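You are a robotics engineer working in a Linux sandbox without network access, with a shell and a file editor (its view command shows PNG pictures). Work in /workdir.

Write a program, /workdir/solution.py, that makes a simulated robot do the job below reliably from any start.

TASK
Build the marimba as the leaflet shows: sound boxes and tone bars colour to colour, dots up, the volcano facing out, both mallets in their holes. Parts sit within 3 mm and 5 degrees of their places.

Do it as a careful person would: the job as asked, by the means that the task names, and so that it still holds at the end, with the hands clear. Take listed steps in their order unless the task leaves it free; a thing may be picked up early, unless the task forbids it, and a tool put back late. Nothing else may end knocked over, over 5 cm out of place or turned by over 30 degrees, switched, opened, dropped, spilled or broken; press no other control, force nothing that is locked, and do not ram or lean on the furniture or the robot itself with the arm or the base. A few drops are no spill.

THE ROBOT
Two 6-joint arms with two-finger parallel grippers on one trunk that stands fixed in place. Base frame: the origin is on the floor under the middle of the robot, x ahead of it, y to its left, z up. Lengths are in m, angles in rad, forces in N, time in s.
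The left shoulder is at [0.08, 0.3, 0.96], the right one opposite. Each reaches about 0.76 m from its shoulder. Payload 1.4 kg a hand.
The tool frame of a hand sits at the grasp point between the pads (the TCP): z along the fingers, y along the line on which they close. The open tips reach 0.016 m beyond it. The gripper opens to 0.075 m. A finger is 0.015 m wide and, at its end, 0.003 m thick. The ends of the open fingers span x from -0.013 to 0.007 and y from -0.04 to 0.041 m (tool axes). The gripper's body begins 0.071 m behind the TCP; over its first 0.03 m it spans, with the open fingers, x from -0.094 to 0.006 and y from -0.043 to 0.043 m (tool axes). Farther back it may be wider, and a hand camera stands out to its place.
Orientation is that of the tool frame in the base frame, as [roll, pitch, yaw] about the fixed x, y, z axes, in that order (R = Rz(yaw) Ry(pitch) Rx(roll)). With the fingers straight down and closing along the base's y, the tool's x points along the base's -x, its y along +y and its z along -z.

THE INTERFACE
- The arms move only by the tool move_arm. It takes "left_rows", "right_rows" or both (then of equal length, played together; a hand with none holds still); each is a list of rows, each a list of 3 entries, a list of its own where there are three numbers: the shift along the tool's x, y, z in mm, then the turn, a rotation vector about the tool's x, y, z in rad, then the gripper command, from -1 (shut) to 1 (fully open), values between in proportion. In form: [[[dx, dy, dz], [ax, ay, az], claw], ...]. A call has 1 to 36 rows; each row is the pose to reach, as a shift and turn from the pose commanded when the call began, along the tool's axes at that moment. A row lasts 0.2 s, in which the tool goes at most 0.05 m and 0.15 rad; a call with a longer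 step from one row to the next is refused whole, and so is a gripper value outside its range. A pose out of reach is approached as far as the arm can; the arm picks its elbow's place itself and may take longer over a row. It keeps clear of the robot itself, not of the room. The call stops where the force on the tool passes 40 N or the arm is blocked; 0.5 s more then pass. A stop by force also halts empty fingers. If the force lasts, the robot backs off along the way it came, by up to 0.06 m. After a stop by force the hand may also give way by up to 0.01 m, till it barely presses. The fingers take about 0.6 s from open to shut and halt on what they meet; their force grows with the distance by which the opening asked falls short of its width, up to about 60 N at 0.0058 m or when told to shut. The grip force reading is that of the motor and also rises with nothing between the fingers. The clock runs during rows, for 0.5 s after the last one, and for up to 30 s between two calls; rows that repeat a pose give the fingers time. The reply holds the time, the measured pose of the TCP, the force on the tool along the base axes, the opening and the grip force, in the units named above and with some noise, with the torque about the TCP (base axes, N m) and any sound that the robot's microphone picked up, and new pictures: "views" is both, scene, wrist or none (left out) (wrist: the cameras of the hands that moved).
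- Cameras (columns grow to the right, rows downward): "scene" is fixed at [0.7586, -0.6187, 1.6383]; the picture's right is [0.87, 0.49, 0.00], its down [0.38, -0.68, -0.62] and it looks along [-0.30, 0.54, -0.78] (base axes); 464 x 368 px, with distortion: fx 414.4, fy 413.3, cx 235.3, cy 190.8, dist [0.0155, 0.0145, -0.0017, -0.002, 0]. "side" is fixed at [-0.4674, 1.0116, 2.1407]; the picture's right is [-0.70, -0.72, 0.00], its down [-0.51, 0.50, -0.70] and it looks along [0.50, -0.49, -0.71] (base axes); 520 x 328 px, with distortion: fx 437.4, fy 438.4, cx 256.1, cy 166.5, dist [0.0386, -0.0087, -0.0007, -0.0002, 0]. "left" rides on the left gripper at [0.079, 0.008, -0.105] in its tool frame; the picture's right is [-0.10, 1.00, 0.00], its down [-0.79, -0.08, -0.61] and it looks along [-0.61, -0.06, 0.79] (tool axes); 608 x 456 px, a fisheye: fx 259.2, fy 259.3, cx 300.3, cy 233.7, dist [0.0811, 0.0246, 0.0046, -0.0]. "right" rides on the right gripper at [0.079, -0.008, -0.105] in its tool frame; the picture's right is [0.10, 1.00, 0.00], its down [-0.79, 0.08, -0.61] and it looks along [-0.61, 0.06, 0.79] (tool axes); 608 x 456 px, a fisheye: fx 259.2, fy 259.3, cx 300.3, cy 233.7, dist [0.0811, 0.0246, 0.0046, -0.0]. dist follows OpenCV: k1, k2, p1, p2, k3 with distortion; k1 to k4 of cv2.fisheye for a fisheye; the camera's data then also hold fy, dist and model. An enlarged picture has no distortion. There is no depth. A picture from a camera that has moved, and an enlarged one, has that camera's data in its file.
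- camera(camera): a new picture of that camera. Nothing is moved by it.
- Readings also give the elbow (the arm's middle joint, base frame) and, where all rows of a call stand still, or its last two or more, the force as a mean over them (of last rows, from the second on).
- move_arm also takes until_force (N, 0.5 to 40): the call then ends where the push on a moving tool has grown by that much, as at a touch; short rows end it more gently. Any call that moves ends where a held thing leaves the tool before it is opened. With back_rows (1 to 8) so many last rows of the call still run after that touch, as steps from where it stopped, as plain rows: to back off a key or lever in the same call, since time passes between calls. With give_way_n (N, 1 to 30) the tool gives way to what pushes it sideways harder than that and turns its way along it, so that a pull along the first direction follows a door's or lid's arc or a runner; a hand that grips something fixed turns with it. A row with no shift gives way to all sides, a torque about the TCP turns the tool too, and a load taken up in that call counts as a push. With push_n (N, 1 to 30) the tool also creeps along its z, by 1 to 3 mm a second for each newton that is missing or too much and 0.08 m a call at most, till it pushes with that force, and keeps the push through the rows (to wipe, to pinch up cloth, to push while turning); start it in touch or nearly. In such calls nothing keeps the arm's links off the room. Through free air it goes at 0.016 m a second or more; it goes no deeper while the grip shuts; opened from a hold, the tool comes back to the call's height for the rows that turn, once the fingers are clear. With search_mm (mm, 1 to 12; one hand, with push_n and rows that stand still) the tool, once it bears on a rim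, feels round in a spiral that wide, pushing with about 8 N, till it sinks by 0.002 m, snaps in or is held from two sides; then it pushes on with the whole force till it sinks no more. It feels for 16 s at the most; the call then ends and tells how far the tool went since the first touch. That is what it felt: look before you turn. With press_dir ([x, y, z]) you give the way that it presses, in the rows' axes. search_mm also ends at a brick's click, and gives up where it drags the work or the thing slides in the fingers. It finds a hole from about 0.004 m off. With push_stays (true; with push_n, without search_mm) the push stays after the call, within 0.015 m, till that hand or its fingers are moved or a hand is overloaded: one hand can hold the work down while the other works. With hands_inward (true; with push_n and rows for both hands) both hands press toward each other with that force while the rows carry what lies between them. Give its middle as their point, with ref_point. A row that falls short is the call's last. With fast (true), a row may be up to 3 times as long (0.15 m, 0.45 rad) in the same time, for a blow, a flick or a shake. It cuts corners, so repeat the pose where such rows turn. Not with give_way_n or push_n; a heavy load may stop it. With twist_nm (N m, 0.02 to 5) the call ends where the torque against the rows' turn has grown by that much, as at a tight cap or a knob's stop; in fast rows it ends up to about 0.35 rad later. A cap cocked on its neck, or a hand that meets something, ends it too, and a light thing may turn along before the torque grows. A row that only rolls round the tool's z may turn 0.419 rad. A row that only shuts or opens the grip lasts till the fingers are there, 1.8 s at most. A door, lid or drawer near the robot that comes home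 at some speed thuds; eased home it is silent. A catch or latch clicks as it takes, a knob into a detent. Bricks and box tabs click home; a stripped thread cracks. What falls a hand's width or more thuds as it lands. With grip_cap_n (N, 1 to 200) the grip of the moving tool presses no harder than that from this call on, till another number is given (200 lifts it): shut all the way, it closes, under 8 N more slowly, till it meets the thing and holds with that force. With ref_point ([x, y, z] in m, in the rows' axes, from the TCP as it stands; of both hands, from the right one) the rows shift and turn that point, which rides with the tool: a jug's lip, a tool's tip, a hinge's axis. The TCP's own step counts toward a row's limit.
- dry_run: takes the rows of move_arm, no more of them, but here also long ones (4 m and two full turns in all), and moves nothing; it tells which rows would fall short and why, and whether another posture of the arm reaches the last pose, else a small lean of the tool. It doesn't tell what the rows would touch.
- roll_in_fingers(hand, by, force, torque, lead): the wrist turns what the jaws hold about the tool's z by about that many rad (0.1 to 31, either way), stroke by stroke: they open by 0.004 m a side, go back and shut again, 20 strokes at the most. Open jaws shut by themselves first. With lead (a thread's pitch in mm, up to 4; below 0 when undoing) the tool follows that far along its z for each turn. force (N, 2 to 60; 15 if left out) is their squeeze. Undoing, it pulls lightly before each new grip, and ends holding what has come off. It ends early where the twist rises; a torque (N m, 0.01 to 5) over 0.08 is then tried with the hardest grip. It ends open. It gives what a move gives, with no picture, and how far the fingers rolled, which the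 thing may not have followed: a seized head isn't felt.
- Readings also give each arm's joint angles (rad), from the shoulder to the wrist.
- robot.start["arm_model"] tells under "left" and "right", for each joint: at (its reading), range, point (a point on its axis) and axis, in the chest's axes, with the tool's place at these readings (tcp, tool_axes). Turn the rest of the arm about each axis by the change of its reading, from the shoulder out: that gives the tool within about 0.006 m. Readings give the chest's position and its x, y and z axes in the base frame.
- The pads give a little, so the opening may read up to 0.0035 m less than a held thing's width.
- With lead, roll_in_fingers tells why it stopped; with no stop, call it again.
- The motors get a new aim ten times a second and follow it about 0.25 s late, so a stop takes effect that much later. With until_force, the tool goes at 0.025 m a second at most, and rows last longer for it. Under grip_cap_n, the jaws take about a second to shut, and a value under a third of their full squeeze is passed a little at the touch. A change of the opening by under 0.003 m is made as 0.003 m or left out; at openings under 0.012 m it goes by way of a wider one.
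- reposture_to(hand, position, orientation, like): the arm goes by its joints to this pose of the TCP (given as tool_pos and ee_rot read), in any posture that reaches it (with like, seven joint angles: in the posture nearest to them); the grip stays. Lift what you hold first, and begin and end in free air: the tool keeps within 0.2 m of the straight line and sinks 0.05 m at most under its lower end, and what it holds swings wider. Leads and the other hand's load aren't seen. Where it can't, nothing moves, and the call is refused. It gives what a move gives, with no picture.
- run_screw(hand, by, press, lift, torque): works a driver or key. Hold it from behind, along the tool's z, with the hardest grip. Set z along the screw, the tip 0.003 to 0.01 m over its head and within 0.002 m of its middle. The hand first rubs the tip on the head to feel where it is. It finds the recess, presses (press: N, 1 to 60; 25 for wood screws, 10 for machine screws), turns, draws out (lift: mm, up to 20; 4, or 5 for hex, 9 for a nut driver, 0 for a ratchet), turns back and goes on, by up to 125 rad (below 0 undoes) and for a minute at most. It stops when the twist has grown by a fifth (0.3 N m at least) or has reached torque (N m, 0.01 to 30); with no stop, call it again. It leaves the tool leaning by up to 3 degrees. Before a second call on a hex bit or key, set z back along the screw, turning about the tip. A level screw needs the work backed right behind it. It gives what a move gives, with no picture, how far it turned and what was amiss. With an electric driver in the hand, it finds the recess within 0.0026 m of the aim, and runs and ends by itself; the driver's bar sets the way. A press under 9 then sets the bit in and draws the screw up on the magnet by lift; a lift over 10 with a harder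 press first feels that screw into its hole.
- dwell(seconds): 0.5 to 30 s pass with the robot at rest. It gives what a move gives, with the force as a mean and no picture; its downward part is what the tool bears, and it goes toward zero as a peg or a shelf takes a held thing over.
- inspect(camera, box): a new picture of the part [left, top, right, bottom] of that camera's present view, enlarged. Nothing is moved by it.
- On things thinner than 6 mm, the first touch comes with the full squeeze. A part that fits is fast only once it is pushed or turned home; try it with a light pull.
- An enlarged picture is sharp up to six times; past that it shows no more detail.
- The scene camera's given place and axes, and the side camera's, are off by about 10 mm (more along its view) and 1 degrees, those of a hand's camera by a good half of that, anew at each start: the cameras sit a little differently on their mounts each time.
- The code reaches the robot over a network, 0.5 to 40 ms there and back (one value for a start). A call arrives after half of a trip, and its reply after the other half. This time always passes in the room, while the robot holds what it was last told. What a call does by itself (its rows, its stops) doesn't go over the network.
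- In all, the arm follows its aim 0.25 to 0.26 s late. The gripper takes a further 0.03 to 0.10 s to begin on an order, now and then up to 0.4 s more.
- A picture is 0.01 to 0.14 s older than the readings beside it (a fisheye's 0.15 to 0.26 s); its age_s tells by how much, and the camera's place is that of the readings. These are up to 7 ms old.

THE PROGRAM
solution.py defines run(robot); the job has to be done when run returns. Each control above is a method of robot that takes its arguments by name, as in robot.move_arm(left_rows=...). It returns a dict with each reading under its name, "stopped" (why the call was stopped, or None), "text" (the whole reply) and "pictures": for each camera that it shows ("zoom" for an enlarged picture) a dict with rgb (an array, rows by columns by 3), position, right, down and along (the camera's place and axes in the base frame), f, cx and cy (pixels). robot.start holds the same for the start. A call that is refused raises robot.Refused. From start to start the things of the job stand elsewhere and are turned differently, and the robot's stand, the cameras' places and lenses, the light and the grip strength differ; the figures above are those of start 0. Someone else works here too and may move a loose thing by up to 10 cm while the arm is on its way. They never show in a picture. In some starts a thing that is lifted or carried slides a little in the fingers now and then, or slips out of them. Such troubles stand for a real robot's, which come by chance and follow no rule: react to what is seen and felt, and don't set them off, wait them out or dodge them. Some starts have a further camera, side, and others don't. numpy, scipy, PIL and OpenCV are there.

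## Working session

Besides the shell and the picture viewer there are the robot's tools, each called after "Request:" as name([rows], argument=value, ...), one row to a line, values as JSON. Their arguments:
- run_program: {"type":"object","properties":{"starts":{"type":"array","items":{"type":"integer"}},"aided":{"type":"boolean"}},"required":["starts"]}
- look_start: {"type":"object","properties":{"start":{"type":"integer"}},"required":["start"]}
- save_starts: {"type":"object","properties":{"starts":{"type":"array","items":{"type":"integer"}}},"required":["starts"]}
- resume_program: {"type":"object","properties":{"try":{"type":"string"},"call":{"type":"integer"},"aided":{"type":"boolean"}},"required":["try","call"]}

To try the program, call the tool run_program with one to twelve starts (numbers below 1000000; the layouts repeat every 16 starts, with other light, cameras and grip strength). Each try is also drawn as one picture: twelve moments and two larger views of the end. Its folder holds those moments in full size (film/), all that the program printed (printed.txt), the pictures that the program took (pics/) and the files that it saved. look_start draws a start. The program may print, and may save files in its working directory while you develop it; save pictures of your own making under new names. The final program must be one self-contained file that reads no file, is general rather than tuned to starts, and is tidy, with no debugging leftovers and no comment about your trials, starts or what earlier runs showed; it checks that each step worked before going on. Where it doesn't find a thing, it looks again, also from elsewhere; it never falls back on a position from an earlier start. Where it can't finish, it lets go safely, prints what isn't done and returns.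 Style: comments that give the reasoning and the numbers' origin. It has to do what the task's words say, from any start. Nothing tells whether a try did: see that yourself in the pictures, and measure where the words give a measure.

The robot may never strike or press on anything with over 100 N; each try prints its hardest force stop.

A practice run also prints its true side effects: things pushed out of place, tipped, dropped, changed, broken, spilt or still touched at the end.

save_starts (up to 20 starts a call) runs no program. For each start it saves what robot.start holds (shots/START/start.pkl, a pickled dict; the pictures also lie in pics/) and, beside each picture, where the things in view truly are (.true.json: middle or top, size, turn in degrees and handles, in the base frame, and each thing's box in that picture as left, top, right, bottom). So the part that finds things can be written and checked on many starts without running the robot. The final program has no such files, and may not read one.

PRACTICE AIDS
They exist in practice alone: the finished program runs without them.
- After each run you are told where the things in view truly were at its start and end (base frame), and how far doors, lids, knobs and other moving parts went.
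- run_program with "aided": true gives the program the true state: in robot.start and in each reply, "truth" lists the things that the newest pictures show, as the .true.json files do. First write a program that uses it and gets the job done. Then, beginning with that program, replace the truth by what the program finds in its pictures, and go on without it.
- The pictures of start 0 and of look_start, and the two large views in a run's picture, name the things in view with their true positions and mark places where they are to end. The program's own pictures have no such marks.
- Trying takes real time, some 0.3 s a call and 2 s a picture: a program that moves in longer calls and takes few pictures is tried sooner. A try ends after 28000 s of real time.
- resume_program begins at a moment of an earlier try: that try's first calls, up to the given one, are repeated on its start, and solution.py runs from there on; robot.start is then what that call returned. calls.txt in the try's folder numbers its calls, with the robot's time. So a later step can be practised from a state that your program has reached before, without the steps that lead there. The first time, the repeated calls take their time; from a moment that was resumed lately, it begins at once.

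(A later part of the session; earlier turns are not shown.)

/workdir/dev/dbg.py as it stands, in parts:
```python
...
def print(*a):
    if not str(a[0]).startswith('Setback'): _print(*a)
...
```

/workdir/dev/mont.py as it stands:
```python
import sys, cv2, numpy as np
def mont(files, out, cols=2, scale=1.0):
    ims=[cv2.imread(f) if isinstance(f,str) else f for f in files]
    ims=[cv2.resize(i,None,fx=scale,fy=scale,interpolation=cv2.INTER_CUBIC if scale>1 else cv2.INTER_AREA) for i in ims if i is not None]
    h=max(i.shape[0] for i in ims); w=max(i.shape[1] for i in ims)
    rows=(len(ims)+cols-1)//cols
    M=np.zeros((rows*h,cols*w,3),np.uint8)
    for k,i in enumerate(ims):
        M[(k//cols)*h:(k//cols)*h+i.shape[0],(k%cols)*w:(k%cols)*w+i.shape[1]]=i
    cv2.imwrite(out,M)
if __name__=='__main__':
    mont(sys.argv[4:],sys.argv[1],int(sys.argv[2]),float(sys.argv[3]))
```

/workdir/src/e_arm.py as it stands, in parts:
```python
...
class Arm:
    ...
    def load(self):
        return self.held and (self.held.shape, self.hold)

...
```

```bash
cd /workdir; cat > dev/q2.py <<'E'
import pickle,glob,sys,numpy as np
np.set_printoptions(precision=3,suppress=True)
run,name=sys.argv[1],sys.argv[2];last=None
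for f in sorted(glob.glob(f'/workdir/runs/{run}/looks/*.pkl')):
    d=pickle.load(open(f,'rb'))[0]
    if name in d:
        T=d[name]
        if last is None or np.abs(T-last)[:3,3].max()>.004:
            print(f[-8:-4],T[:3,3],'z',T[:3,2],'x',T[:3,0]);last=T
E
python dev/q2.py 022_start75 "first mallet"; python dev/q2.py 022_start78 "pink bar"; python dev/q2.py 022_start78 "frame"; python dev/q2.py 022_start78 "pink box" | head;python dev/q2.py 022_start78 "leaflet"; grep -n "pink bar\|pinkb" runs/022_start78/log.txt | grep -v END| cut -c1-170 | head -50
```

```text
0052 [0.363 0.288 0.748] z [0.001 0.    1.   ] x [-0.002 -1.     0.   ]
0488 [0.364 0.288 0.808] z [-0.002  0.009  1.   ] x [ 0.001 -1.     0.009]
0494 [0.713 0.477 0.782] z [-0.361  0.122  0.925] x [ 0.795 -0.479  0.373]
0511 [0.66  0.449 0.78 ] z [-0.351  0.122  0.928] x [ 0.797 -0.48   0.365]
0518 [0.668 0.523 0.744] z [-0.865  0.5    0.049] x [0.5   0.866 0.   ]
1054 [0.794 0.534 0.744] z [0.759 0.65  0.044] x [-0.193  0.288 -0.938]
0056 [0.659 0.175 0.746] z [-0. -0.  1.] x [0.991 0.132 0.   ]
0056 [0.464 0.018 0.74 ] z [0. 0. 1.] x [-0.012 -1.     0.   ]
0493 [0.554 0.026 0.74 ] z [0. 0. 1.] x [-0.383 -0.924  0.   ]
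0779 [0.541 0.032 0.74 ] z [0. 0. 1.] x [-0.318 -0.948  0.   ]
0783 [0.553 0.028 0.74 ] z [0. 0. 1.] x [-0.38  -0.925  0.   ]
0056 [0.333 0.027 0.754] z [ 0.337 -0.941  0.032] x [-0.011  0.03   0.999]
0264 [0.35  0.024 0.754] z [ 0.145 -0.989  0.032] x [ 0.005 -0.032 -0.999]
0568 [0.378 0.035 0.754] z [ 0.17  -0.985  0.032] x [ 0.005 -0.032 -0.999]
0576 [0.377 0.032 0.785] z [ 0.164 -0.986  0.034] x [-0.002 -0.035 -0.999]
0579 [ 0.428 -0.126  0.912] z [-0.19   0.785  0.589] x [ 0.262  0.619 -0.741]
0593 [ 0.49  -0.121  0.934] z [ 0.011 -0.001  1.   ] x [ 0.385  0.923 -0.003]
0597 [ 0.49  -0.121  0.899] z [ 0.    -0.001  1.   ] x [0.384 0.923 0.001]
0611 [ 0.491 -0.123  0.853] z [-0.002  0.005  1.   ] x [ 0.382  0.924 -0.004]
0616 [ 0.491 -0.122  0.842] z [-0.002 -0.008  1.   ] x [0.386 0.922 0.008]
0056 [ 0.621 -0.305  0.74 ] z [0. 0. 1.] x [-0.145 -0.989  0.   ]
309:[493 t935 r1585] look r 3 eye [-0.3  0.2 -0.1  0.9  1.7  0.1] frame 0.76/1048 0.5; orangeB 0.39/38 SUS {'pink bar'}
311:[498 t949 r1597] look l 1 eye [-0.1  0.1 -0.  -2.4 -1.2  2.3] frame 0.75/190 1.3; orangeB 0.41/33 SUS {'pink bar'}
312:[500 t952 r1601] look l 1 eye [-0.2  0.2  0.1  0.8  0.6  0.3] frame 0.79/384 0.7; redB 0.44/32 SUS {'pink bar'}
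313:[502 t958 r1606] look l 1 eye [-0.1 -0.1  0.1 -0.5 -0.2 -0.7] frame 0.82/463 0.2; stand 0.46/49 0.1 SUS {'pink bar'}
314:[502 t958 r1607] part 2 pink bar 0.00 0.00 [ 491.7 -122.1  890.2]
315:[502 t958 r1607] part 4 pink bar 0.00 0.00 [ 491.7 -122.1  890.2]
316:[502 t958 r1607] part 8 pink bar 0.00 0.00 [ 491.7 -122.1  890.2]
317:[502 t958 r1607] part 16 pink bar 0.55 0.34 [699.7 168.7 764.2]
318:[502 t958 r1607] reviewed ['pink bar'] near missing ['pink bar']
341:[552 t1026 r1718] part 2 pink bar -0.39 0.73 [ 225.  -377.   746.1]
342:[552 t1026 r1719] part 4 pink bar 4.16 0.10 [603.2 662.  828.6]
343:[552 t1026 r1720] part 8 pink bar 4.16 0.10 [603.2 662.  828.6]
344:[552 t1026 r1722] part 16 pink bar 2.20 0.26 [ 621.  -401.1  802.1]
345:[552 t1026 r1722] reviewed ['pink bar'] everywhere missing ['pink bar']
346:[552 t1026 r1722] SETBACK the pink bar isn't in sight
598:[976 t1629 r2641] part 2 pink bar 3.69 0.11 [472.1 641.1 858. ]
599:[976 t1629 r2642] part 4 pink bar 3.96 0.10 [617.9 667.1 822. ]
600:[976 t1629 r2644] part 8 pink bar 3.96 0.10 [617.9 667.1 822. ]
601:[976 t1629 r2646] part 16 pink bar 2.09 0.42 [ 625.6 -407.4  801.2]
602:[976 t1629 r2646] reviewed ['pink bar'] everywhere missing ['pink bar']
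603:[976 t1629 r2646] SETBACK the pink bar isn't in sight
626:[1026 t1703 r2736] part 2 pink bar -0.55 0.13 [ 525.  -116.5  852.7]
627:[1026 t1703 r2737] part 4 pink bar 3.52 0.13 [464.  630.  873.2]
628:[1026 t1703 r2738] part 8 pink bar 4.08 0.10 [607.  662.2 827.3]
629:[1026 t1703 r2741] part 16 pink bar 2.10 0.35 [ 620.1 -403.4  774.9]
630:[1026 t1703 r2741] reviewed ['pink bar'] everywhere missing ['pink bar']
631:[1026 t1703 r2741] SETBACK the pink bar isn't in sight
655:[1076 t1777 r2833] part 2 pink bar 3.70 0.12 [406.8 648.8 847.9]
656:[1076 t1777 r2834] part 4 pink bar 3.70 0.12 [406.8 648.8 847.9]
657:[1076 t1777 r2835] part 8 pink bar 3.58 0.12 [490.8 623.5 881. ]
658:[1076 t1777 r2836] part 16 pink bar 2.48 0.32 [ 627.7 -396.1  795.2]
659:[1076 t1777 r2836] reviewed ['pink bar'] everywhere missing ['pink bar']
660:[1076 t1777 r2836] SETBACK the pink bar isn't in sight
685:[1126 t1851 r2930] part 2 pink bar 3.25 0.17 [515.3 615.6 891.8]
686:[1126 t1851 r2931] part 4 pink bar 3.97 0.09 [546.9 643.3 853.5]
687:[1126 t1851 r2932] part 8 pink bar 3.97 0.09 [546.9 643.3 853.5]
688:[1126 t1851 r2934] part 16 pink bar 2.11 0.36 [ 620.6 -403.2  774.2]
689:[1126 t1851 r2934] reviewed ['pink bar'] everywhere missing ['pink bar']
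690:[1126 t1851 r2934] SETBACK the pink bar isn't in sight
714:[1176 t1925 r3029] part 2 pink bar 4.20 0.12 [598.8 666.9 820.5]
715:[1176 t1925 r3030] part 4 pink bar 3.84 0.11 [468.4 655.2 840. ]
716:[1176 t1925 r3032] part 8 pink bar 3.93 0.12 [388.6 654.5 842.1]
717:[1176 t1925 r3033] part 16 pink bar 2.15 0.37 [ 620.  -396.2  788.1]
718:[1176 t1925 r3033] reviewed ['pink bar'] everywhere missing ['pink bar']
719:[1176 t1925 r3033] SETBACK the pink bar isn't in sight
742:[1226 t1999 r3131] part 2 pink bar 3.75 0.08 [605.3 655.8 836.3]
743:[1226 t1999 r3132] part 4 pink bar 3.77 0.08 [527.3 634.  866. ]
744:[1226 t1999 r3133] part 8 pink bar 3.84 0.11 [397.7 652.1 844.5]
745:[1226 t1999 r3135] part 16 pink bar 2.08 0.26 [ 622.1 -406.8  802.5]
746:[1226 t1999 r3135] reviewed ['pink bar'] everywhere missing ['pink bar']
```

```bash
cd /workdir; ls runs/022_start78 runs/022_start78/film; grep -h "closed" -B3 runs/02[012]_*/log.txt | grep -A1 "reached.*mallet" | grep closed | awk '{print $5}' | tr '\n' ' '
```

```text
runs/022_start78:
calls.txt
ck
film
film.png
log.txt
looks
moves.pkl
pics
printed.txt
solution.py

runs/022_start78/film:
00_0s.png
01_49s.png
02_145s.png
03_216s.png
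04_316s.png
05_445s.png
06_730s.png
07_1013s.png
08_1257s.png
09_1473s.png
10_1817s.png
11_2081s.png
24.4/25.0 24.3/25.0 6.5/8.0 6.5/8.0 24.5/25.0 24.5/25.0 6.7/8.0 6.7/8.0 24.5/25.0 24.5/25.0 24.5/25.0 6.5/8.0 6.5/8.0 24.4/25.0 23.5/25.0 24.4/25.0 6.7/8.0 6.7/8.0 6.6/8.0 24.5/25.0 6.6/8.0 6.7/8.0 24.4/25.0 24.5/25.0 6.7/8.0 24.5/25.0 6.6/8.0 6.6/8.0 24.4/25.0 23.6/25.0 23.8/25.0 24.3/25.0 6.6/8.0 6.7/8.0 24.4/25.0 6.6/8.0 24.5/25.0 6.6/8.0 6.6/8.0 6.6/8.0 6.6/8.0 6.5/8.0 6.6/8.0 24.5/25.0 24.5/25.0 24.5/25.0 24.2/25.0 24.5/25.0 6.5/8.0 24.4/25.0 24.4/25.0 24.4/25.0 21.6/25.0 24.4/25.0 24.5/25.0 24.5/25.0 6.5/8.0 6.7/8.0 
```

```bash
cd /workdir; python dev/mont.py v/m.png 2 1.3 runs/022_start78/film/00_0s.png runs/022_start78/film/07_1013s.png runs/022_start78/film/11_2081s.png; python - <<'E'
from PIL import Image
print(Image.open('/workdir/v/m.png').size)
E
sed -n 296,310p runs/022_start78/log.txt | cut -c1-200
```

```text
(1664, 1040)
[474 t918 r1549] haul [17.7 -2.6 10.5] [1. 0. 0.]
[475 t919 r1551] haul [21.7 -1.8 10.4] [ 3.5 -0.3  0. ]
[476 t920 r1553] haul [14.1 -4.9  1.6] [ 6.5 -0.6  0. ]
[477 t922 r1555] haul [-7.5  2.2 -6.1] [ 8.5 -1.3  0. ]
[478 t923 r1557] haul [-1.9 -1.6 -3.9] [ 7.4 -1.   0. ]
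[479 t924 r1559] haul [-0.6 -1.6 -3.3] [ 7.1 -1.2  0. ]
[480 t926 r1562] haul [ 1.5 -3.5 -3.1] [ 7.1 -1.4  0. ]
[481 t927 r1564] haul [-3.3 -2.7 -6.6] [ 7.3 -1.9  0. ]
[482 t928 r1566] haul [ 2.5 -2.9 -2.5] [ 6.8 -2.3  0. ]
[483 t929 r1569] haul [-4.3 -0.9 -6.1] [ 7.2 -2.7  0. ]
[484 t931 r1571] haul [ 0.8 -2.3 -3.7] [ 6.6 -2.8  0. ]
[485 t932 r1573] haul [ 1.7 -0.9 -2.6] [ 6.7 -3.1  0. ]
[487 t935 r1577] afresh right False
[493 t935 r1585] look r 3 eye [-0.3  0.2 -0.1  0.9  1.7  0.1] frame 0.76/1048 0.5; orangeB 0.39/38 SUS {'pink bar'}
[493 t935 r1585] nudged frame went [86.4  9.2  0. ] -22deg planned [117.2  45.6   0. ] -4deg
```

View /workdir/v/m.png

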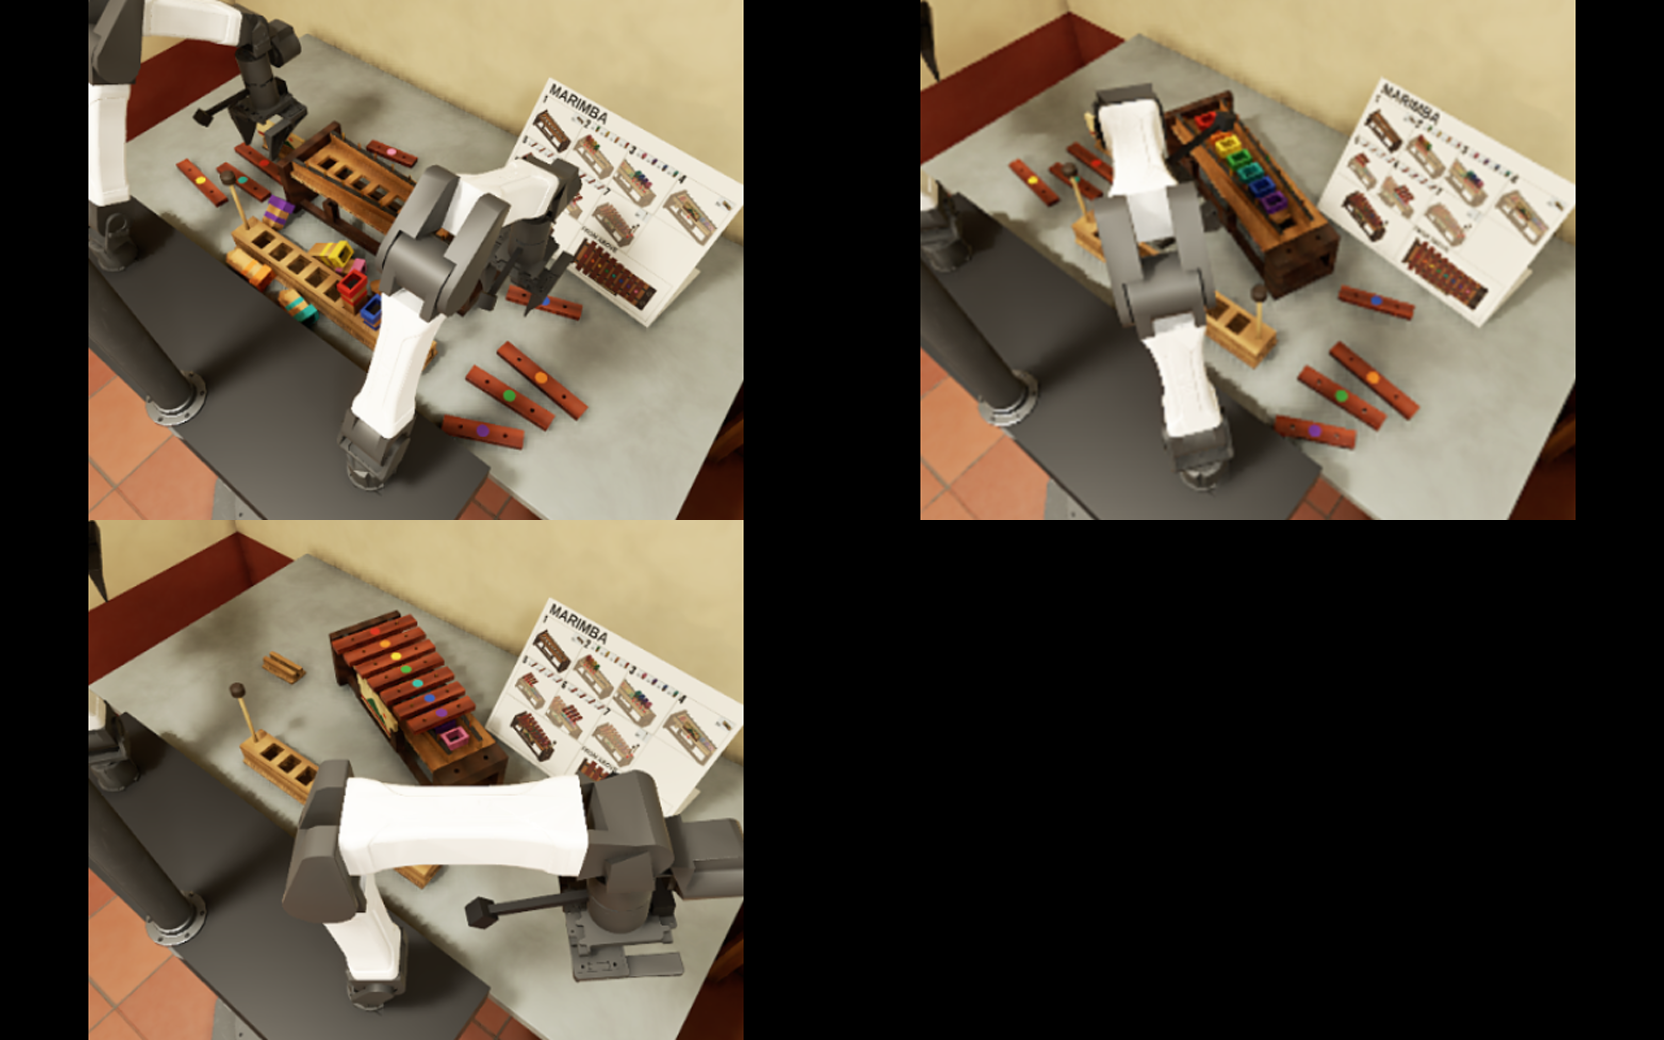

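```bash
cd /workdir; cat src/j_nudge.py; sed -n '/^def frame_shape/,/^$/p' src/c_models.py; grep -n "SILL\b.*=\|DECK.*=" src/c_models.py | head -3
```

```text
# ======================================================================================
# Nudging: what the fingers can't get round is first dragged, pushed or raked to where they can
# ======================================================================================

# Attitudes of the tool against the arm's plane: leaning outward, leaning sideways, and rolled.
STANCES = np.array([ry(-out) @ rx(aside) @ rz(roll) @ FINGERS_DOWN for out, aside, roll in
                    DEG * grid((-20, 0, 15, 28, 38, 46, 53, 60, 67), (0, -18, 18, -36, 36), (0, -45, 45, -85, 85, -108, 108))])
SHUT_TIPS, SHUT_SHANKS = MM * grid((-4.6, 6), (-3, 3), [FINGER_TIP]), MM * grid((-28.7, 6), (-7, 7), [-12])
STROKES = MM * np.array([16, 26, 38, 52, 68, 86, 106, 128])
# A press (N) that stands out from the joints' friction, and the share of a drag that a bar and other parts follow.
PRESS, BAR_FOLLOWS, OTHER_FOLLOWS = 5, 0.5, 0.8
# A push starts this far off the side, and is made longer by that and by what the hand stays behind.
STAND_OFF, PUSH_SLACK = 5 * MM, 12 * MM

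# The tool's pose at the start, the touched point in the thing's axes, its move, and the thing's pose after that.
Nudge = collections.namedtuple("Nudge", "arm tool point move press follows end")
# What nudging a thing is for. Of many poses of it, `rough` gives the prices (infinite where they are no good)
# and `lure` how far they are from good ones; `exact` gives the price of the pose that it is supposed to have.
Aim = collections.namedtuple("Aim", "rough exact lure")


def touches(group):
    """Free points along the side faces of the first of some things, in its own axes, with their normals.
    A part that lies on the table can also be dragged by its top."""
    found, thing, shape = [], group[0], group[0].shape
    draggable = thing.name in PARTS and thing.centre[2] < LYING
    top, blocks = carry(thing.T, shape.hull)[:, 2].max(), shape.blocks[:2 if thing.name in PARTS else None]
    for block in blocks[np.ptp(blocks, axis=1).max(1) > 0.025].reshape(-1, 2, 2, 2, 3):
        for face in (block[0], block[1], block[:, 0], block[:, 1], block[:, :, 0], block[:, :, 1]):
            middle, spans = face.mean((0, 1)), [(face[1] - face[0]).mean(0) / 2, (face[:, 1] - face[:, 0]).mean(0) / 2]
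            normal = unit(np.cross(*spans))
            normal *= np.sign(normal @ (middle - block.mean((0, 1, 2))))
            long = max(spans, key=lambda span: norm(thing.T[:2, :3] @ span))
            count = np.searchsorted([0.024, 0.12, 0.22], norm(thing.T[:2, :3] @ long))
            for share in np.arange(-count, count + 1) / max(count, 1):
                point, rise = middle + share * (long - 0.009 * unit(long)), thing.T[2, :3] @ normal
                height = spot(thing.T, point)[2]
                if abs(rise) < 0.3 and height > TABLE_TOP + 5 * MM or draggable and rise > 0.8 and height > top - 0.025:
                    found.append((point, normal))
    return [(point, normal) for point, normal in found
            if trace(spot(thing.T, point + 0.04 * normal), -(thing.T[:3, :3] @ normal)[None], group)[0][0] > 0.038]


def towed(thing, T, point, ways, lengths):
    """The poses (ways, lengths) of a thing whose point is moved in straight lines. It swings in behind
    that point like a trailer: at the rate at which the rubbing of all its underside is least."""
    hitch, outline = spot(T, point), carry(T, thing.shape.hull)[:, :2]
    lever = (spot(T, thing.shape.middle) - hitch) * [1, 1, 0]
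    rate = norm(lever) / (lever @ lever + norm(outline - (hitch + lever)[:2]).max() ** 2)
    before = np.arctan2(np.cross(-ways, lever)[:, 2], -ways @ lever)[:, None]
    turn = 2 * np.arctan(np.tan(before / 2) * np.exp(-rate * lengths)) - before
    return pose(rz(turn), hitch + ways[:, None] * lengths[:, None]) @ shift(-hitch) @ T


class Nudges:
    """A best-first search for strokes that bring a thing, and the things that ride on it, to a good pose.
    `loads` names the arms that may be used, each with the mallet that it rakes with or None for its shut fingers."""

    def __init__(self, world, thing, loads):
        self.world, self.thing, self.loads, group = world, thing, loads, world.group(thing)
        self.blocks = blocks_at(solid(group), inv(self.thing.T))
        self.spaces = [world.space(arm, group, HOME) for arm in loads]
        self.touches = touches(group)
        # Loose parts on the table may be shoved along, at a price, unless they lie near its edge.
        self.edge = world["table"].T[0, 3]
        others = [thing for thing in world.scene if thing not in group and not world.holder(thing)]
        loose = [thing for thing in others if thing.name in PARTS and thing.centre[2] < TABLE_TOP + 0.03
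                 and thing.centre[0] > self.edge + 0.07]
        self.firm, self.loose = solid([thing for thing in others if thing not in loose]), solid(loose + [world["trunk"]])

    def stances(self, space, T, point, normal):
        """The best few poses of the tool for touching a point, with their prices."""
        arm, load, place, side = space.arm, self.loads[space.arm], spot(T, point), T[:3, :3] @ normal * [1, 1, 0]
        R = rz(np.arctan2(place[1] + 0.3 * arm.side, place[0] - 0.06)) @ STANCES
        tips = (carry(load[1], load[0].hull) if load else SHUT_TIPS) @ np.swapaxes(R, 1, 2)
        lowest = tips[..., 2].min(1, keepdims=True)
        weights = np.exp((lowest - tips[..., 2]) / (2 * MM))
        tools = pose(R, place - np.c_[np.einsum("nk,nkc->nc", weights, tips[..., :2]) / weights.sum(1)[:, None], lowest])
        if load:
            # A smooth stick that leans over the thing would only ride up on its edge.
            sticks = R @ load[1][:3, 2]
            tools = shift(-2 * MM * UP) @ tools[sticks @ side > -0.35 * sticks[:, 2]]
        own, tools = blocks_at(self.blocks, T), tools[arm.solve(tools)[1] > -0.2]
        if norm(side) > 0.8:
            # The tip starts so far off the side that what is above it clears the thing's top edge.
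            gaps = np.arange(STAND_OFF, 0.05, 0.003)
            trials = (shift(np.outer(gaps, side))[:, None] @ tools).reshape(-1, 4, 4)
            front = blocks_at(load[0].blocks, trials @ load[1]) if load else hand_blocks(trials, 0.0)[:, :8]
            clear = (clearance(front, own, STAND_OFF) > 0.7 * STAND_OFF).reshape(len(gaps), -1)
            tools = trials.reshape(len(gaps), -1, 4, 4)[clear.argmax(0), np.arange(len(tools))][clear.any(0)]
        elif load:
            tools = tools[:0]
        q, margin = arm.solve(shift(np.outer([3 * MM, 30 * MM], UP))[:, None] @ tools)
        good = margin.min(0) > 0.02
        tools, q, margin = tools[good], q[:, good], margin[0, good]
        room = np.minimum(self.room(space, q[0], own), self.room(space, q[1]))
        # A leaning hand drags poorly: its soft wrist gives, and the tip skates.
        lean = (0.7 if norm(side) > 0.8 else 10) * (1 + tools[:, 2, 2])
        prices = np.where((room > 0) & (lean < 3.5), tightness(room / 2) + strain(q[0], margin) + lean, np.inf)
        if self.thing.shape is FRAME:
            # Against that much weight a finger whose flank leads its tip rides up, too.
            ahead = -side @ tools[:, :3, :3]
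            prices[(ahead @ SHUT_SHANKS.T).max(1) > (ahead @ SHUT_TIPS.T).max(1) + 7 * MM] = np.inf
        chosen = assorted(tools, prices, 3)
        return tools[chosen], prices[chosen]

    def room(self, space, q, also=None, force=(0, 0, 0)):
        load = self.loads[space.arm]
        room = space.room(q, np.ptp(load[0].hull[:, 0]) if load else 0.0, 2 * ROOMY, also, force)
        return np.minimum(room, space.load_room(q, load)) if load and len(q) else room

    def strokes(self, T):
        """Every stroke that can be made with the thing at this pose, and its price."""
        at_first = [clearance(blocks_at(self.blocks, T[None]), blocks, MM)[0] for blocks in (self.firm, self.loose)]
        centre = spot(T, self.thing.shape.middle)
        nearest, farthest = min(centre[0], self.edge + 0.02), max(shoulder_distance(centre), 0.6 if self.thing.name in PARTS else 1)
        for point, normal in self.touches:
            stances = [(space, *self.stances(space, T, point, normal)) for space in self.spaces]
            if not any(len(tools) for _, tools, _ in stances):
                continue
            inward = -T[:3, :3] @ normal
            pushes = abs(inward[2]) < 0.6
            angles = (np.arctan2(inward[1], inward[0]) + np.array([0, -1, 1]) * (10 if any(self.loads.values()) else 20) * DEG if pushes
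                      else heading(self.world["rack" if "rack" in self.world.things else "frame"].T) + np.arange(16) * np.pi / 8)
            ways, follows = rz(angles)[..., 0], 1 if pushes else BAR_FOLLOWS if self.thing.shape in BARS else OTHER_FOLLOWS
            ends = towed(self.thing, T, point, ways, follows * STROKES)
            firm, loose = (np.maximum(min(first, 0) - clearance(blocks_at(self.blocks, ends.reshape(-1, 4, 4)), blocks, MM), 0)
                           .reshape(ends.shape[:2]) for first, blocks in zip(at_first, (self.firm, self.loose)))
            # A pushed thing may stray by 15 degrees, a dragged one by 5, and even so it has to stay on the table.
            fine = (firm < 2.5 * MM) & (spot(ends, self.thing.shape.middle)[..., 0] - (0.27 if pushes else 0.09) * STROKES > nearest)
            if pushes:
                fine &= (ends[..., :3, :3] @ -normal * ways[:, None]).sum(-1) > np.cos(35 * DEG)
            else:
                below = spot(T, point) + ways[:, None] * (STROKES[:, None] + 4 * MM) - 4 * MM * UP
                below = np.einsum("wkij,wkj->wki", inv(ends)[..., :3, :3], below - ends[..., :3, 3])
                fine &= self.thing.shape.depth_inside(below.reshape(-1, 3)).reshape(fine.shape) > 0
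            fine = np.logical_and.accumulate(fine, 1)
            # Moving a thing outward is dear where it could end beyond all reach.
            outward = np.maximum(shoulder_distance(spot(ends, self.thing.shape.middle)) - farthest, 0)
            price = 1 + 0.3 * pushes + STROKES / 0.15 + np.cumsum(np.minimum(loose / 0.01, 1), 1) * 0.6 + outward / 0.005
            for space, tools, prices in stances:
                for tool, own_price in zip(tools, prices):
                    q, margin = space.arm.solve(shift(ways[:, None] * (STROKES[:, None] + pushes * PUSH_SLACK) + 3 * MM * UP) @ tool)
                    good, room = np.logical_and.accumulate(fine & (margin > 0.01), 1), np.zeros(fine.shape)
                    room[good] = self.room(space, q[good], force=-PRESS * UP * (not pushes))
                    room = np.minimum.accumulate(room, 1)
                    for way, k in zip(*np.nonzero(room > 0)):
                        yield (price[way, k] + own_price + tightness(room[way, k]) / 2,
                               Nudge(space.arm, tool, point, ways[way] * STROKES[k], 0 if pushes else PRESS, follows, ends[way, k]))

    def marks(self, poses):
        """Coordinates in which poses lie about as far apart as their points do."""
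        turn = (poses @ inv(self.thing.T))[..., :2, 0]
        return np.concatenate([spot(poses, self.thing.shape.middle)[..., :2], 0.8 * self.thing.shape.radius * turn], -1)

    def first(self, aim, rounds):
        """The price of the cheapest series of strokes, and the first of them. If no good pose is found,
        a series that gets well toward one will do, at a guessed price; failing that there is no stroke."""
        poses, spent, firsts, opened, checked = self.thing.T[None], np.zeros(1), [None], [], set()
        prices, lures, marks = np.full(1, np.inf), aim.lure(poses), self.marks(poses)
        cells, best = {tuple(np.round(marks[0] / 0.009))}, (np.inf, None)
        for _ in range(rounds):
            tried = (norm(marks[:, None] - marks[opened]) < 0.022).any(1)
            promise = np.where(tried | (spent + 2 > best[0]), np.inf, spent + lures / 0.04)
            if np.isinf(promise.min()):
                break
            k, fresh = promise.argmin(), []
            opened.append(k)
            strokes = list(self.strokes(poses[k]))
            tools = inv(poses[k]) @ np.reshape([nudge.tool for _, nudge in strokes], (-1, 4, 4))
            costs = spent[k] + np.array([price for price, _ in strokes]) + (k == 0) * self.world.shunning(self.thing, tools)
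            for j in np.argsort(costs):
                cell = tuple(np.round(self.marks(strokes[j][1].end) / 0.009))
                fresh += [] if cell in cells else [j]
                cells.add(cell)
            if not fresh:
                continue
            ends = np.array([strokes[j][1].end for j in fresh])
            firsts += [firsts[k] or strokes[j][1] for j in fresh]
            poses, spent, marks = np.concatenate([poses, ends]), np.append(spent, costs[fresh]), np.vstack([marks, self.marks(ends)])
            prices, lures = np.append(prices, aim.rough(ends)), np.append(lures, aim.lure(ends))
            for _ in range(5):
                # A stroke never ends quite as planned, so a pose is worth less if those round it are no good.
                good = np.nonzero(np.isfinite(prices))[0]
                apart = norm(marks[good, None] - marks)
                weights = np.exp(-0.5 * (apart / (0.006 + 0.15 * apart[:, :1])) ** 2)
                totals = spent[good] + 1.5 * prices[good] + 6 * (weights * (prices > prices[good, None] + 2)).sum(1) / weights.sum(1)
                if not len(good) or good[totals.argmin()] in checked:
                    best = (totals.min(), firsts[good[totals.argmin()]]) if len(good) else best
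                    break
                j = good[totals.argmin()]
                with self.world.supposing(self.thing, poses[j]):
                    exact = aim.exact()
                alike = (apart[totals.argmin()] < 0.012) & ~np.isin(np.arange(len(prices)), list(checked))
                prices[alike] += max(exact - prices[j], 0)
                checked.add(j)
                best = min(best, (totals.min() + 1.5 * exact, firsts[j]), key=lambda entry: entry[0])
        TRACE('search', self.thing.name, len(opened), len(poses), round(best[0], 1), round(lures[0], 3), round(lures.min(), 3))
        guesses = np.where(lures < lures[0] - 0.025, 20 + spent / 3 + 14 * lures / (lures[0] + 1e-9), np.inf)
        return best if best[1] else (guesses.min(), firsts[guesses.argmin()])


def nudge(world, thing, plan):
    """Come down on the thing or beside it, make the stroke, and find it again."""
    TRACE('do', 'nudge', thing, plan)
    arm, planned = plan.arm, thing.T
    world.attempt = thing, inv(planned) @ plan.tool

    def tip():
        return arm.hold[:3, 3] if arm.held else SHUT_TIPS.mean(0)

    touch = spot(plan.tool, tip()) - spot(planned, plan.point)
    world.park(world.other(arm))
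    world.travel(arm, arm.solve(shift(0.03 * UP) @ plan.tool)[0], None if arm.held else 0.0)
    world.look(arm, [thing] + [arm.held] * bool(arm.held), thing.centre)
    tool = shift(spot(thing.T, plan.point) + touch - spot(plan.tool, tip())) @ plan.tool
    if max(thing.away_from(planned), gap(tool, plan.tool)[0]) > 10 * MM:
        raise Setback(f"the {thing.name} isn't quite where it was")
    arm.glide(shift(HOVER * UP) @ tool)
    arm.settle(tool, tip()[None], 2 * MM, UP)
    arm.glide(tool)
    slack, before = 0 if plan.press else PUSH_SLACK, thing.T
    world.suspects.add(thing.name)
    went = arm.haul(plan.move + slack * unit(plan.move), plan.press)
    world.slide(thing, towed(thing, before, plan.point, unit(went[None]), plan.follows * np.array([max(norm(went) - slack, 0)]))[0, 0])
    arm.glide(shift(0.03 * UP - slack * unit(went)) @ arm.tool)
    arm.start_afresh()
    world.track(thing, [world.picture(arm.name, PAST_FINGERS)] + world.close_ups(thing.centre, thing.shape.radius + 0.06),
                norm(went) / 3 + 0.01)
    swept = blocks_at(thing.shape.blocks, blend(before, thing.T, np.linspace(0.2, 1, 5))).reshape(-1, 8, 3)
    world.suspects |= {other.name for other in world.scene if other.name in PARTS and other not in [*world.group(thing), arm.held]
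                       and other.name not in world.seated and clearance(solid([other])[None], swept, MM)[0] < -2 * MM}
    world.look(arm, [thing], thing.centre)
    TRACE('nudged', thing, before, plan.end)
    if thing.away_from(before) < 0.3 * norm(carry(plan.end, thing.shape.hull) - carry(planned, thing.shape.hull)).max():
        raise Setback(f"the {thing.name} hardly moved")


def grasp_prices(world, lead, shape, poses, slacks, without=()):
    """A function that tells, for poses of `lead`, the price of the best grasp on a part that goes along
    with it from one of `poses`. Only some of the grasps are tried that the things in between leave free."""
    grasps, group = grasps_of(shape).leaning(leans_at(shape, poses[0])[:3]), world.group(lead)
    tools = (poses[:, None] @ (grasps.T @ grasps.lean)).reshape(-1, 4, 4)
    steep = np.nonzero(tools[:, 2, 2] < (0.1 if lead.shape is FRAME else -0.4))[0]
    tools, grasps = tools[steep], grasps[steep % len(grasps)]
    blocks = hand_blocks(tools, grasps.width + slacks[0])
    room = (blocks[..., 2].min(-1) - TABLE_TOP - PADS[:HAND_BLOCKS]).min(-1)
    around = [thing for thing in group if thing.shape is not shape]
    if around:
        room[room > 0] = clearance(blocks[room > 0], solid(around), ROOMY, PADS[:HAND_BLOCKS])
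    chosen = assorted(tools, np.where(room > 0, grasps.cost + tightness(room), np.inf), 110)
    grasps = Grasps(inv(lead.T) @ tools[chosen], grasps.width[chosen], (grasps.cost + bool(around) * tightness(room))[chosen])
    spaces = [world.space(arm, group + list(without), HOME) for arm in world.arms.values()]

    def prices(leads):
        least = np.full(len(leads), np.inf)
        for stops in (Stops(space, shape, leads, grasps, slacks[[0, 2]]) for space in spaces):
            np.minimum.at(least, stops.place, stops.cost)
        return least

    return prices


def hindrance_prices(world, lead, thing):
    """A function that tells, for poses of `lead`, the price of the best grasp on another thing that stays put."""
    group, blocks, costs = world.group(lead), [], []
    for arm in world.arms.values():
        stops = Stops(world.space(arm, group + [thing], HOME), thing.shape, thing.T[None],
                      grasps_of(thing.shape).leaning(leans_at(thing.shape, thing.T)), TAKING_SLACKS[:2])
        tools = stops.poses @ stops.grasps.T @ stops.grasps.lean
        hands = hand_blocks(tools, stops.opening)
        chosen = assorted(tools, stops.cost - clearance(hands, solid(group), ROOMY, PADS[:HAND_BLOCKS]) / 0.02, 20)
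        blocks, costs = blocks + list(hands[chosen]), costs + list(stops.cost[chosen])

    def prices(leads):
        rooms = [clearance(blocks_at(hand, lead.T @ inv(leads)), solid(group), 2 * ROOMY, PADS[:HAND_BLOCKS]) for hand in blocks]
        return np.min([np.where(room > 0, cost + tightness(room / 2), np.inf) for room, cost in zip(rooms, costs)]
                      + [np.full(len(leads), np.inf)], 0)

    return prices


def shoulder_distance(points):
    return np.hypot(points[..., 0] - 0.06, np.abs(points[..., 1]) - 0.3)


def no_lure(poses):
    return np.zeros(len(poses))


def out_of_line(lead, thing):
    """A function that tells, for poses of `lead`, how far it reaches into the lane from the nearer shoulder to a thing:
    a blend of how far it is from leaving it to one side, and from leaving it toward the robot."""
    way = thing.centre - (0.06, np.copysign(0.3, thing.centre[1]), 0)
    lane = inv(pose(rz(np.arctan2(way[1], way[0])), thing.centre))

    def overlap(poses):
        x, y, _ = np.moveaxis(carry(lane @ poses, lead.shape.hull), -1, 0)
        aside, ahead = np.maximum(0.1 + np.minimum(y.max(1), -y.min(1)), MM), np.maximum(0.25 + x.max(1), MM)
        return 2 * aside * ahead / (aside + ahead)

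    return overlap


def ways_to_the_open(world, lead):
    """A function that tells, for poses of a thing, how far it has to go, round what else is there,
    to open table that fingers pointing down can reach (0.53 m from a shoulder)."""
    step, group = 0.015, world.group(lead)
    xs, ys = (np.arange(low - 0.05, high + 0.05, step) for low, high in WORK_AREA.T)
    cells, others = grid(xs, ys, [TABLE_TOP]), [thing for thing in world.scene if thing not in group and not world.holder(thing)]
    posts = blocks_at(MM * cuboid((-1, 1), (-1, 1), (0, 200))[None], shift(cells))
    room, firm = (np.minimum(clearance(posts, solid(things), 0.07), cells[:, 0] - world["table"].T[0, 3])
                  for things in (others, [thing for thing in others if thing.name not in PARTS]))
    slowness = (1 + 2 * (room < 0.03) + 2 * (firm < 0.035) + 30 * (firm < 0.012)).reshape(len(xs), -1)
    far = np.where((firm > 0.06) & (room > 0.04) & (shoulder_distance(cells) < 0.53), 0.0, 9).reshape(slowness.shape)
    for _ in range(len(ys)):
        far = np.min([np.roll(far, tuple(way.astype(int)), (0, 1)) + step * norm(way) * slowness for way in grid(*[(-1, 0, 1)] * 2)], 0)
    return lambda poses: map_coordinates(far, ((spot(poses, lead.shape.middle) - cells[0])[:, :2] / step).T, order=1, mode="nearest")
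def frame_shape():
    """x runs from the tall wall to the block; the panel's guides are on the -y side."""
    wall, deck_z = cuboid((-219, -201), (-84.5, 84.5), (0, RAIL)), (DECK - 9.5, DECK)
    pieces = [(wall, "dark"), (cuboid((-92, 92), (-89.4, -70), (SILL - 7, SILL)), "dark")]
    pieces += [(cuboid((200, 241.5), (-70, 70), zs), "dark") for zs in ((83, DECK), (0, 27.5))]
    pieces += slotted((-201, 200), slot_x(np.arange(8)), 14.7, 18.7, deck_z)
    blocks = [wall, pieces[1][0], cuboid((200, 241.5), (-70, 70), (0, DECK)), cuboid((-201, 200), (-70, 70), deck_z)]
    for s in (-1, 1):
        rail = np.array([(x, s * rail_y(x) + dy, z) for x in (-201, 200) for dy in (-5.3, 5.3) for z in (DECK, RAIL)])
        felt = np.c_[rail[:, :2], np.tile([RAIL, RAIL + 0.05], 4)]
        stretcher = cuboid((-201, 200), (s * 50, s * 66), (8, 24))
        pieces += [(rail, "wood"), (felt, "felt"), (stretcher, "dark"), disc(222, s * 32, DECK, 4.8, "hole"),
                   (cuboid((-201, 200), (s * 18.7, s * 70), deck_z), "wood"),
                   (cuboid((200, 241.5), (s * 52, s * 70), (27.5, 83)), "dark"),
                   (cuboid((s * 81.7, s * 92), (-89.4, -70), (SILL, DECK)), "dark")]
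        pieces += [(cuboid((s * 68.3, s * 81.7), ys, (SILL, DECK)), "dark") for ys in ((-89.4, -86), (-76.6, -70))]
        blocks += [rail, stretcher, cuboid((s * 68, s * 92), (-89.4, -70), (SILL, DECK))]
        for x in slot_x(np.arange(8)):
            y = s * rail_y(x)
            pieces.append((lathe(x, y, [(2.3, RAIL), (2.3, PIN_TOP - 4), (1.2, PIN_TOP - 0.5)], 8), "brass", "round"))
            blocks.append(cuboid((x - 2.5, x + 2.5), (y - 2.5, y + 2.5), (RAIL, PIN_TOP)))
    return Shape(pieces, blocks)

6:DECK, RAIL, PIN_TOP, SILL = 117.0, 142.5, 161.0, 73.0
```

```bash
cd /workdir; grep -n "search\|options\|DO" runs/022_start78/log.txt | sed -n '/purpleB/,/panel/p' | cut -c1-200 | head -60
```

```text
246:[401 t757 r1298] DO | purpleB L5.5hh
257:[415 t783 r1329] DO H
264:[428 t816 r1374] DO H
272:[442 t843 r1412] DO p0.6
285:[465 t868 r1457] search pink box 4 54 inf 1.458 0.585
286:[465 t868 r1457] options [(30.7)]
287:[465 t868 r1463] search pink box 12 123 inf 1.458 0.435
288:[465 t868 r1463] search pink box 2 4 inf 1.458 1.36
289:[465 t868 r1464] search pink box 2 4 inf 1.458 1.36
290:[465 t868 r1468] search rack 3 559 inf 0.0 0.0
291:[465 t868 r1513] search frame 5 1155 inf 0.344 0.002
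292:[465 t868 r1513] options [(30.7), (40.8), (40.8), (inf), (30.7)]
293:[465 t868 r1513] DO | push frame R(118,49)
347:[552 t1026 r1723] search pink box 1 54 3.1 0.154 0.007
348:[552 t1026 r1723] options [(3.1)]
349:[552 t1026 r1723] DO | drag pinkB L(35,14)
359:[568 t1053 r1764] DO | pinkB R2.7h
367:[576 t1074 r1790] DO H
374:[591 t1107 r1844] DO p0.8
386:[616 t1131 r1882] DO | panel L0.8
```

```bash
cd /workdir; for d in runs/0[12]*_start{14,30,46,62}; do [ -f $d/log.txt ] && echo $d $(grep END $d/log.txt | cut -c1-900); done; echo; for d in runs/019_* runs/02*; do [ -f $d/log.txt ] && grep -H "nudged frame" $d/log.txt | cut -c6-200; done
```

```text
runs/019_start30 [841 t1605 r3176] END | redB L0.7 p0.4 | yellowB L6.2hh H H p0.3 | ASIDE blueB | greenB L4.6h H p1.0 | drag orangeB R(0,52) !267 | drag orangeB R(0,68) !288 | drag orangeB L(0,52) !304 | drag orangeB L(0,52) | push rack R(26,-0) | orangeB R2.7h H p0.6 | tealB R2.3h H p0.3 | blueB L2.4 p1.8 | purpleB L2.0 !491 | purpleB L2.6 p2.0 | push frame L(98,41) !552 | drag pinkB R(-3,-86) | push frame R(86,-1) !600 | push frame R(86,0) | pinkB R6.1h !638 | pinkB R7.0hh !666 | pinkB R7.0h !693 | pinkB R8.6h !720 | drag pinkB L(26,-28) | pinkB L2.6h H !776 H !796 H !815 H !833
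runs/020_start46 [1066 t1744 r3733] END | redB L0.7 p0.4 | yellowB L5.9hh H H p0.3 | ASIDE blueB | greenB L5.5h H p0.9 | push rack R(26,-0) | orangeB R2.6h H p0.6 | tealB R3.5h H p0.4 | blueB L2.4 p1.7 | purpleB L3.3 p1.7 | drag pinkB L(1,86) !428 | push frame R(100,36) | pinkB R6.9hh H H p0.6 | panel L0.8 p0.3 | redb L0.7 p0.1 | orangeb R2.9h H p0.5 | yellowb L0.8 p0.3 | push rack L(-38,0) | greenb R2.9h H p0.3 | tealb L1.3 p0.5 | blueb R0.9 p0.1 | purpleb R3.0h H p0.7 | RAKE secondM L0.7 | push* pinkb L(-18,127) | push* pinkb L(-20,84) | push* pinkb L(-79,34) lay | pinkb L3.3h H p0.1 | firstM R0.9 p0.2 | secondM L0.9 p0.2

019_start18/log.txt:[170 t323 r736] nudged frame went [-13.  -64.2   0. ] -16deg planned [-30.9 -41.6   0. ] 0deg
019_start29/log.txt:[461 t719 r1484] nudged frame went [  6.4 -27.3   0. ] -1deg planned [  8.7 -24.5   0. ] -0deg
019_start29/log.txt:[504 t833 r1703] nudged frame went [-0.  0.  0.] -0deg planned [ -44.4 -120.9    0. ] 0deg
019_start30/log.txt:[552 t981 r1917] nudged frame went [2.2 1.4 0. ] -0deg planned [88.9 45.1  0. ] 6deg
019_start30/log.txt:[600 t1107 r2208] nudged frame went [ 2.  -0.8  0. ] 1deg planned [56.1  8.4  0. ] 9deg
019_start30/log.txt:[624 t1164 r2328] nudged frame went [50.8  2.6  0. ] 13deg planned [49.5  8.5  0. ] 10deg
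020_start32/log.txt:[640 t1034 r2232] nudged frame went [0.1 0.2 0. ] 0deg planned [-96.4  39.8   0. ] 3deg
020_start32/log.txt:[663 t1090 r2339] nudged frame went [-11.5   4.7   0. ] 3deg planned [-96.4  39.7   0. ] 3deg
020_start32/log.txt:[685 t1146 r2441] nudged frame went [-4.4 -0.3  0. ] 1deg planned [-55.5 -25.5   0. ] 5deg
020_start32/log.txt:[876 t1464 r3046] nudged frame went [  9.9 -59.7   0. ] 2deg planned [ 13.2 -63.9   0. ] 3deg
020_start32/log.txt:[954 t1664 r3426] nudged frame went [  8.6 -37.8   0. ] -3deg planned [ 12.8 -48.    0. ] -2deg
020_start45/log.txt:[592 t940 r2046] nudged frame went [0.4 0.3 0. ] 0deg planned [51.5 -0.4  0. ] -0deg
020_start46/log.txt:[454 t809 r1874] nudged frame went [93.  40.2  0. ] 12deg planned [95.4 40.7  0. ] 3deg
021_start48/log.txt:[548 t894 r1684] nudged frame went [ 31.9 -97.1   0. ] 13deg planned [  13.1 -116.1    0. ] 8deg
021_start48/log.txt:[1280 t2123 r3943] nudged frame went [47.6  4.   0. ] -12deg planned [ 68.8 -32.2   0. ] -10deg
021_start48/log.txt:[1358 t2266 r4200] nudged frame went [-0.1  2.9  0. ] -0deg planned [-45.9 120.5   0. ] 0deg
021_start48/log.txt:[1400 t2355 r4448] nudged frame went [ -0.3 101.    0. ] 3deg planned [-19.3 122.5   0. ] 5deg
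021_start49/log.txt:[478 t806 r1590] nudged frame went [78.9  0.6  0. ] -20deg planned [ 91.6 -14.1   0. ] -8deg
021_start49/log.txt:[887 t1442 r2670] nudged frame went [ -50.8 -107.6    0. ] 7deg planned [ -63.2 -103.3    0. ] 6deg
021_start53/log.txt:[178 t300 r684] nudged frame went [24.5  0.3  0. ] -6deg planned [ 31.3 -23.3   0. ] -5deg
021_start53/log.txt:[213 t376 r842] nudged frame went [27.2 -5.   0. ] -6deg planned [ 29.1 -17.    0. ] -3deg
021_start54/log.txt:[462 t797 r1573] nudged frame went [29.9 10.8  0. ] -9deg planned [32.2 13.8  0. ] -8deg
021_start57/log.txt:[558 t1030 r1707] nudged frame went [19.4  2.1  0. ] -5deg planned [30.9 -6.1  0. ] -6deg
021_start57/log.txt:[659 t1246 r2058] nudged frame went [-46.7   4.3   0. ] -12deg planned [-54.5  14.6   0. ] -9deg
021_start61/log.txt:[481 t786 r1442] nudged frame went [  18.5 -116.     0. ] 5deg planned [  21.2 -120.3    0. ] 5deg
022_start66/log.txt:[167 t321 r639] nudged frame went [ 1.2 33.3  0. ] -8deg planned [-22.8  80.    0. ] -9deg
022_start78/log.txt:[493 t935 r1585] nudged frame went [86.4  9.2  0. ] -22deg planned [117.2  45.6   0. ] -4deg
```

```bash
cd /workdir; free -m; cat /sys/fs/cgroup/memory.max /sys/fs/cgroup/memory.peak 2>/dev/null; nproc; df -h /workdir | tail -1; tail -qn1 runs/022_*/printed.txt runs/021_*/printed.txt | cut -c1-150; grep -h "calls, real" runs/02[12]_*/printed.txt; sed -n '/^def rack_shape/,/^$/p' src/c_models.py; grep -n "MALLET_FOOT" src/c_models.py; grep -n "put(\|berth_of\|stops_to_put\|lay_down" src/*.py dev/kinsim.py
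```

```text
               total        used        free      shared  buff/cache   available
Mem:            3984         380        3581          13         293        3604
Swap:              0           0           0
2
/dev/vda        252G   11G   72G  13% /
1273 calls, real 3386s, in robot 2898s, cpu 327s, 712MB
1285 calls, real 2987s, in robot 2557s, cpu 274s, 590MB
293 calls, real 982s, in robot 685s, cpu 133s, 344MB
1013 calls, real 2431s, in robot 2041s, cpu 238s, 607MB
914 calls, real 2288s, in robot 1910s, cpu 209s, 589MB
1145 calls, real 2831s, in robot 2386s, cpu 277s, 570MB
951 calls, real 2503s, in robot 2105s, cpu 249s, 577MB
1277 calls, real 3235s, in robot 2703s, cpu 362s, 382MB
1435 calls, real 4560s, in robot 3699s, cpu 652s, 497MB
1181 calls, real 3890s, in robot 2930s, cpu 729s, 699MB
1003 calls, real 3025s, in robot 2427s, cpu 388s, 590MB
1165 calls, real 3393s, in robot 2656s, cpu 515s, 703MB
1018 calls, real 3070s, in robot 2408s, cpu 430s, 585MB
1181 calls, real 3318s, in robot 2752s, cpu 391s, 705MB
1487 calls, real 4026s, in robot 3471s, cpu 397s, 478MB
1014 calls, real 2939s, in robot 2383s, cpu 366s, 714MB
1435 calls, real 4560s, in robot 3699s, cpu 652s, 497MB
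1181 calls, real 3890s, in robot 2930s, cpu 729s, 699MB
1003 calls, real 3025s, in robot 2427s, cpu 388s, 590MB
1165 calls, real 3393s, in robot 2656s, cpu 515s, 703MB
1018 calls, real 3070s, in robot 2408s, cpu 430s, 585MB
1181 calls, real 3318s, in robot 2752s, cpu 391s, 705MB
1487 calls, real 4026s, in robot 3471s, cpu 397s, 478MB
1014 calls, real 2939s, in robot 2383s, cpu 366s, 714MB
1273 calls, real 3386s, in robot 2898s, cpu 327s, 712MB
1285 calls, real 2987s, in robot 2557s, cpu 274s, 590MB
293 calls, real 982s, in robot 685s, cpu 133s, 344MB
1013 calls, real 2431s, in robot 2041s, cpu 238s, 607MB
914 calls, real 2288s, in robot 1910s, cpu 209s, 589MB
1145 calls, real 2831s, in robot 2386s, cpu 277s, 570MB
951 calls, real 2503s, in robot 2105s, cpu 249s, 577MB
1277 calls, real 3235s, in robot 2703s, cpu 362s, 382MB
def rack_shape():
    pieces = [(cuboid((-240, 240), (-36, 36), (0, 6)), "wood")]
    pieces += slotted((-240, 240), (np.arange(8) - 3.5) * 50, 15.8, 19.9, (39, 49))
    for s in (-1, 1):
        pieces += [(cuboid((-240, 240), (s * 19.9, s * 30), (6, 49)), "wood"), disc(s * 222, 0, 49, 4.9, "hole")]
    return Shape(pieces, [pieces[0][0], cuboid((-240, 240), (-30, 30), (0, 49))])

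7:FINGER_TIP, MALLET_FOOT = 12.0, 29.0
src/i_hands.py:144:def berth_of(name):
src/i_hands.py:160:def stops_to_put(world, arm, thing, grasps, other=None):
src/i_hands.py:161:    space, berth = world.space(arm, [thing], other), berth_of(thing.name)
src/i_hands.py:165:def put(world, arm):
src/i_hands.py:167:    thing, frame, berth, world.attempt = arm.held, world["frame"], berth_of(arm.held.name), (arm.held, inv(arm.hold))
src/i_hands.py:171:        stop = stops_to_put(world, arm, thing, present_grasp(arm)).best()
src/i_hands.py:216:def lay_down(world, arm):
src/k_task.py:34:    puts = {arm: stops_to_put(world, arm, thing, grasps, HOME) for arm in world.arms.values()}
src/k_task.py:38:        stop = stops_to_put(world, holder, thing, held, HOME).best()
src/k_task.py:87:    stops = [stops_to_put(world, arm, thing, grasps_of(thing.shape), HOME).best() for arm in world.arms.values()]
src/k_task.py:125:            lay_down(self.world, stop.arm)
src/k_task.py:159:        prices = grasp_prices(world, frame, thing.shape, frame.T @ berth_of(thing.name).poses[[0, 1, -2, -1]], LEAVING_SLACKS)
src/k_task.py:221:            lay_down(world, arm)
src/k_task.py:225:            put(world, arm)
src/k_task.py:283:                lay_down(world, arm)
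src/k_task.py:322:                        lay_down(self.world, arm)
```

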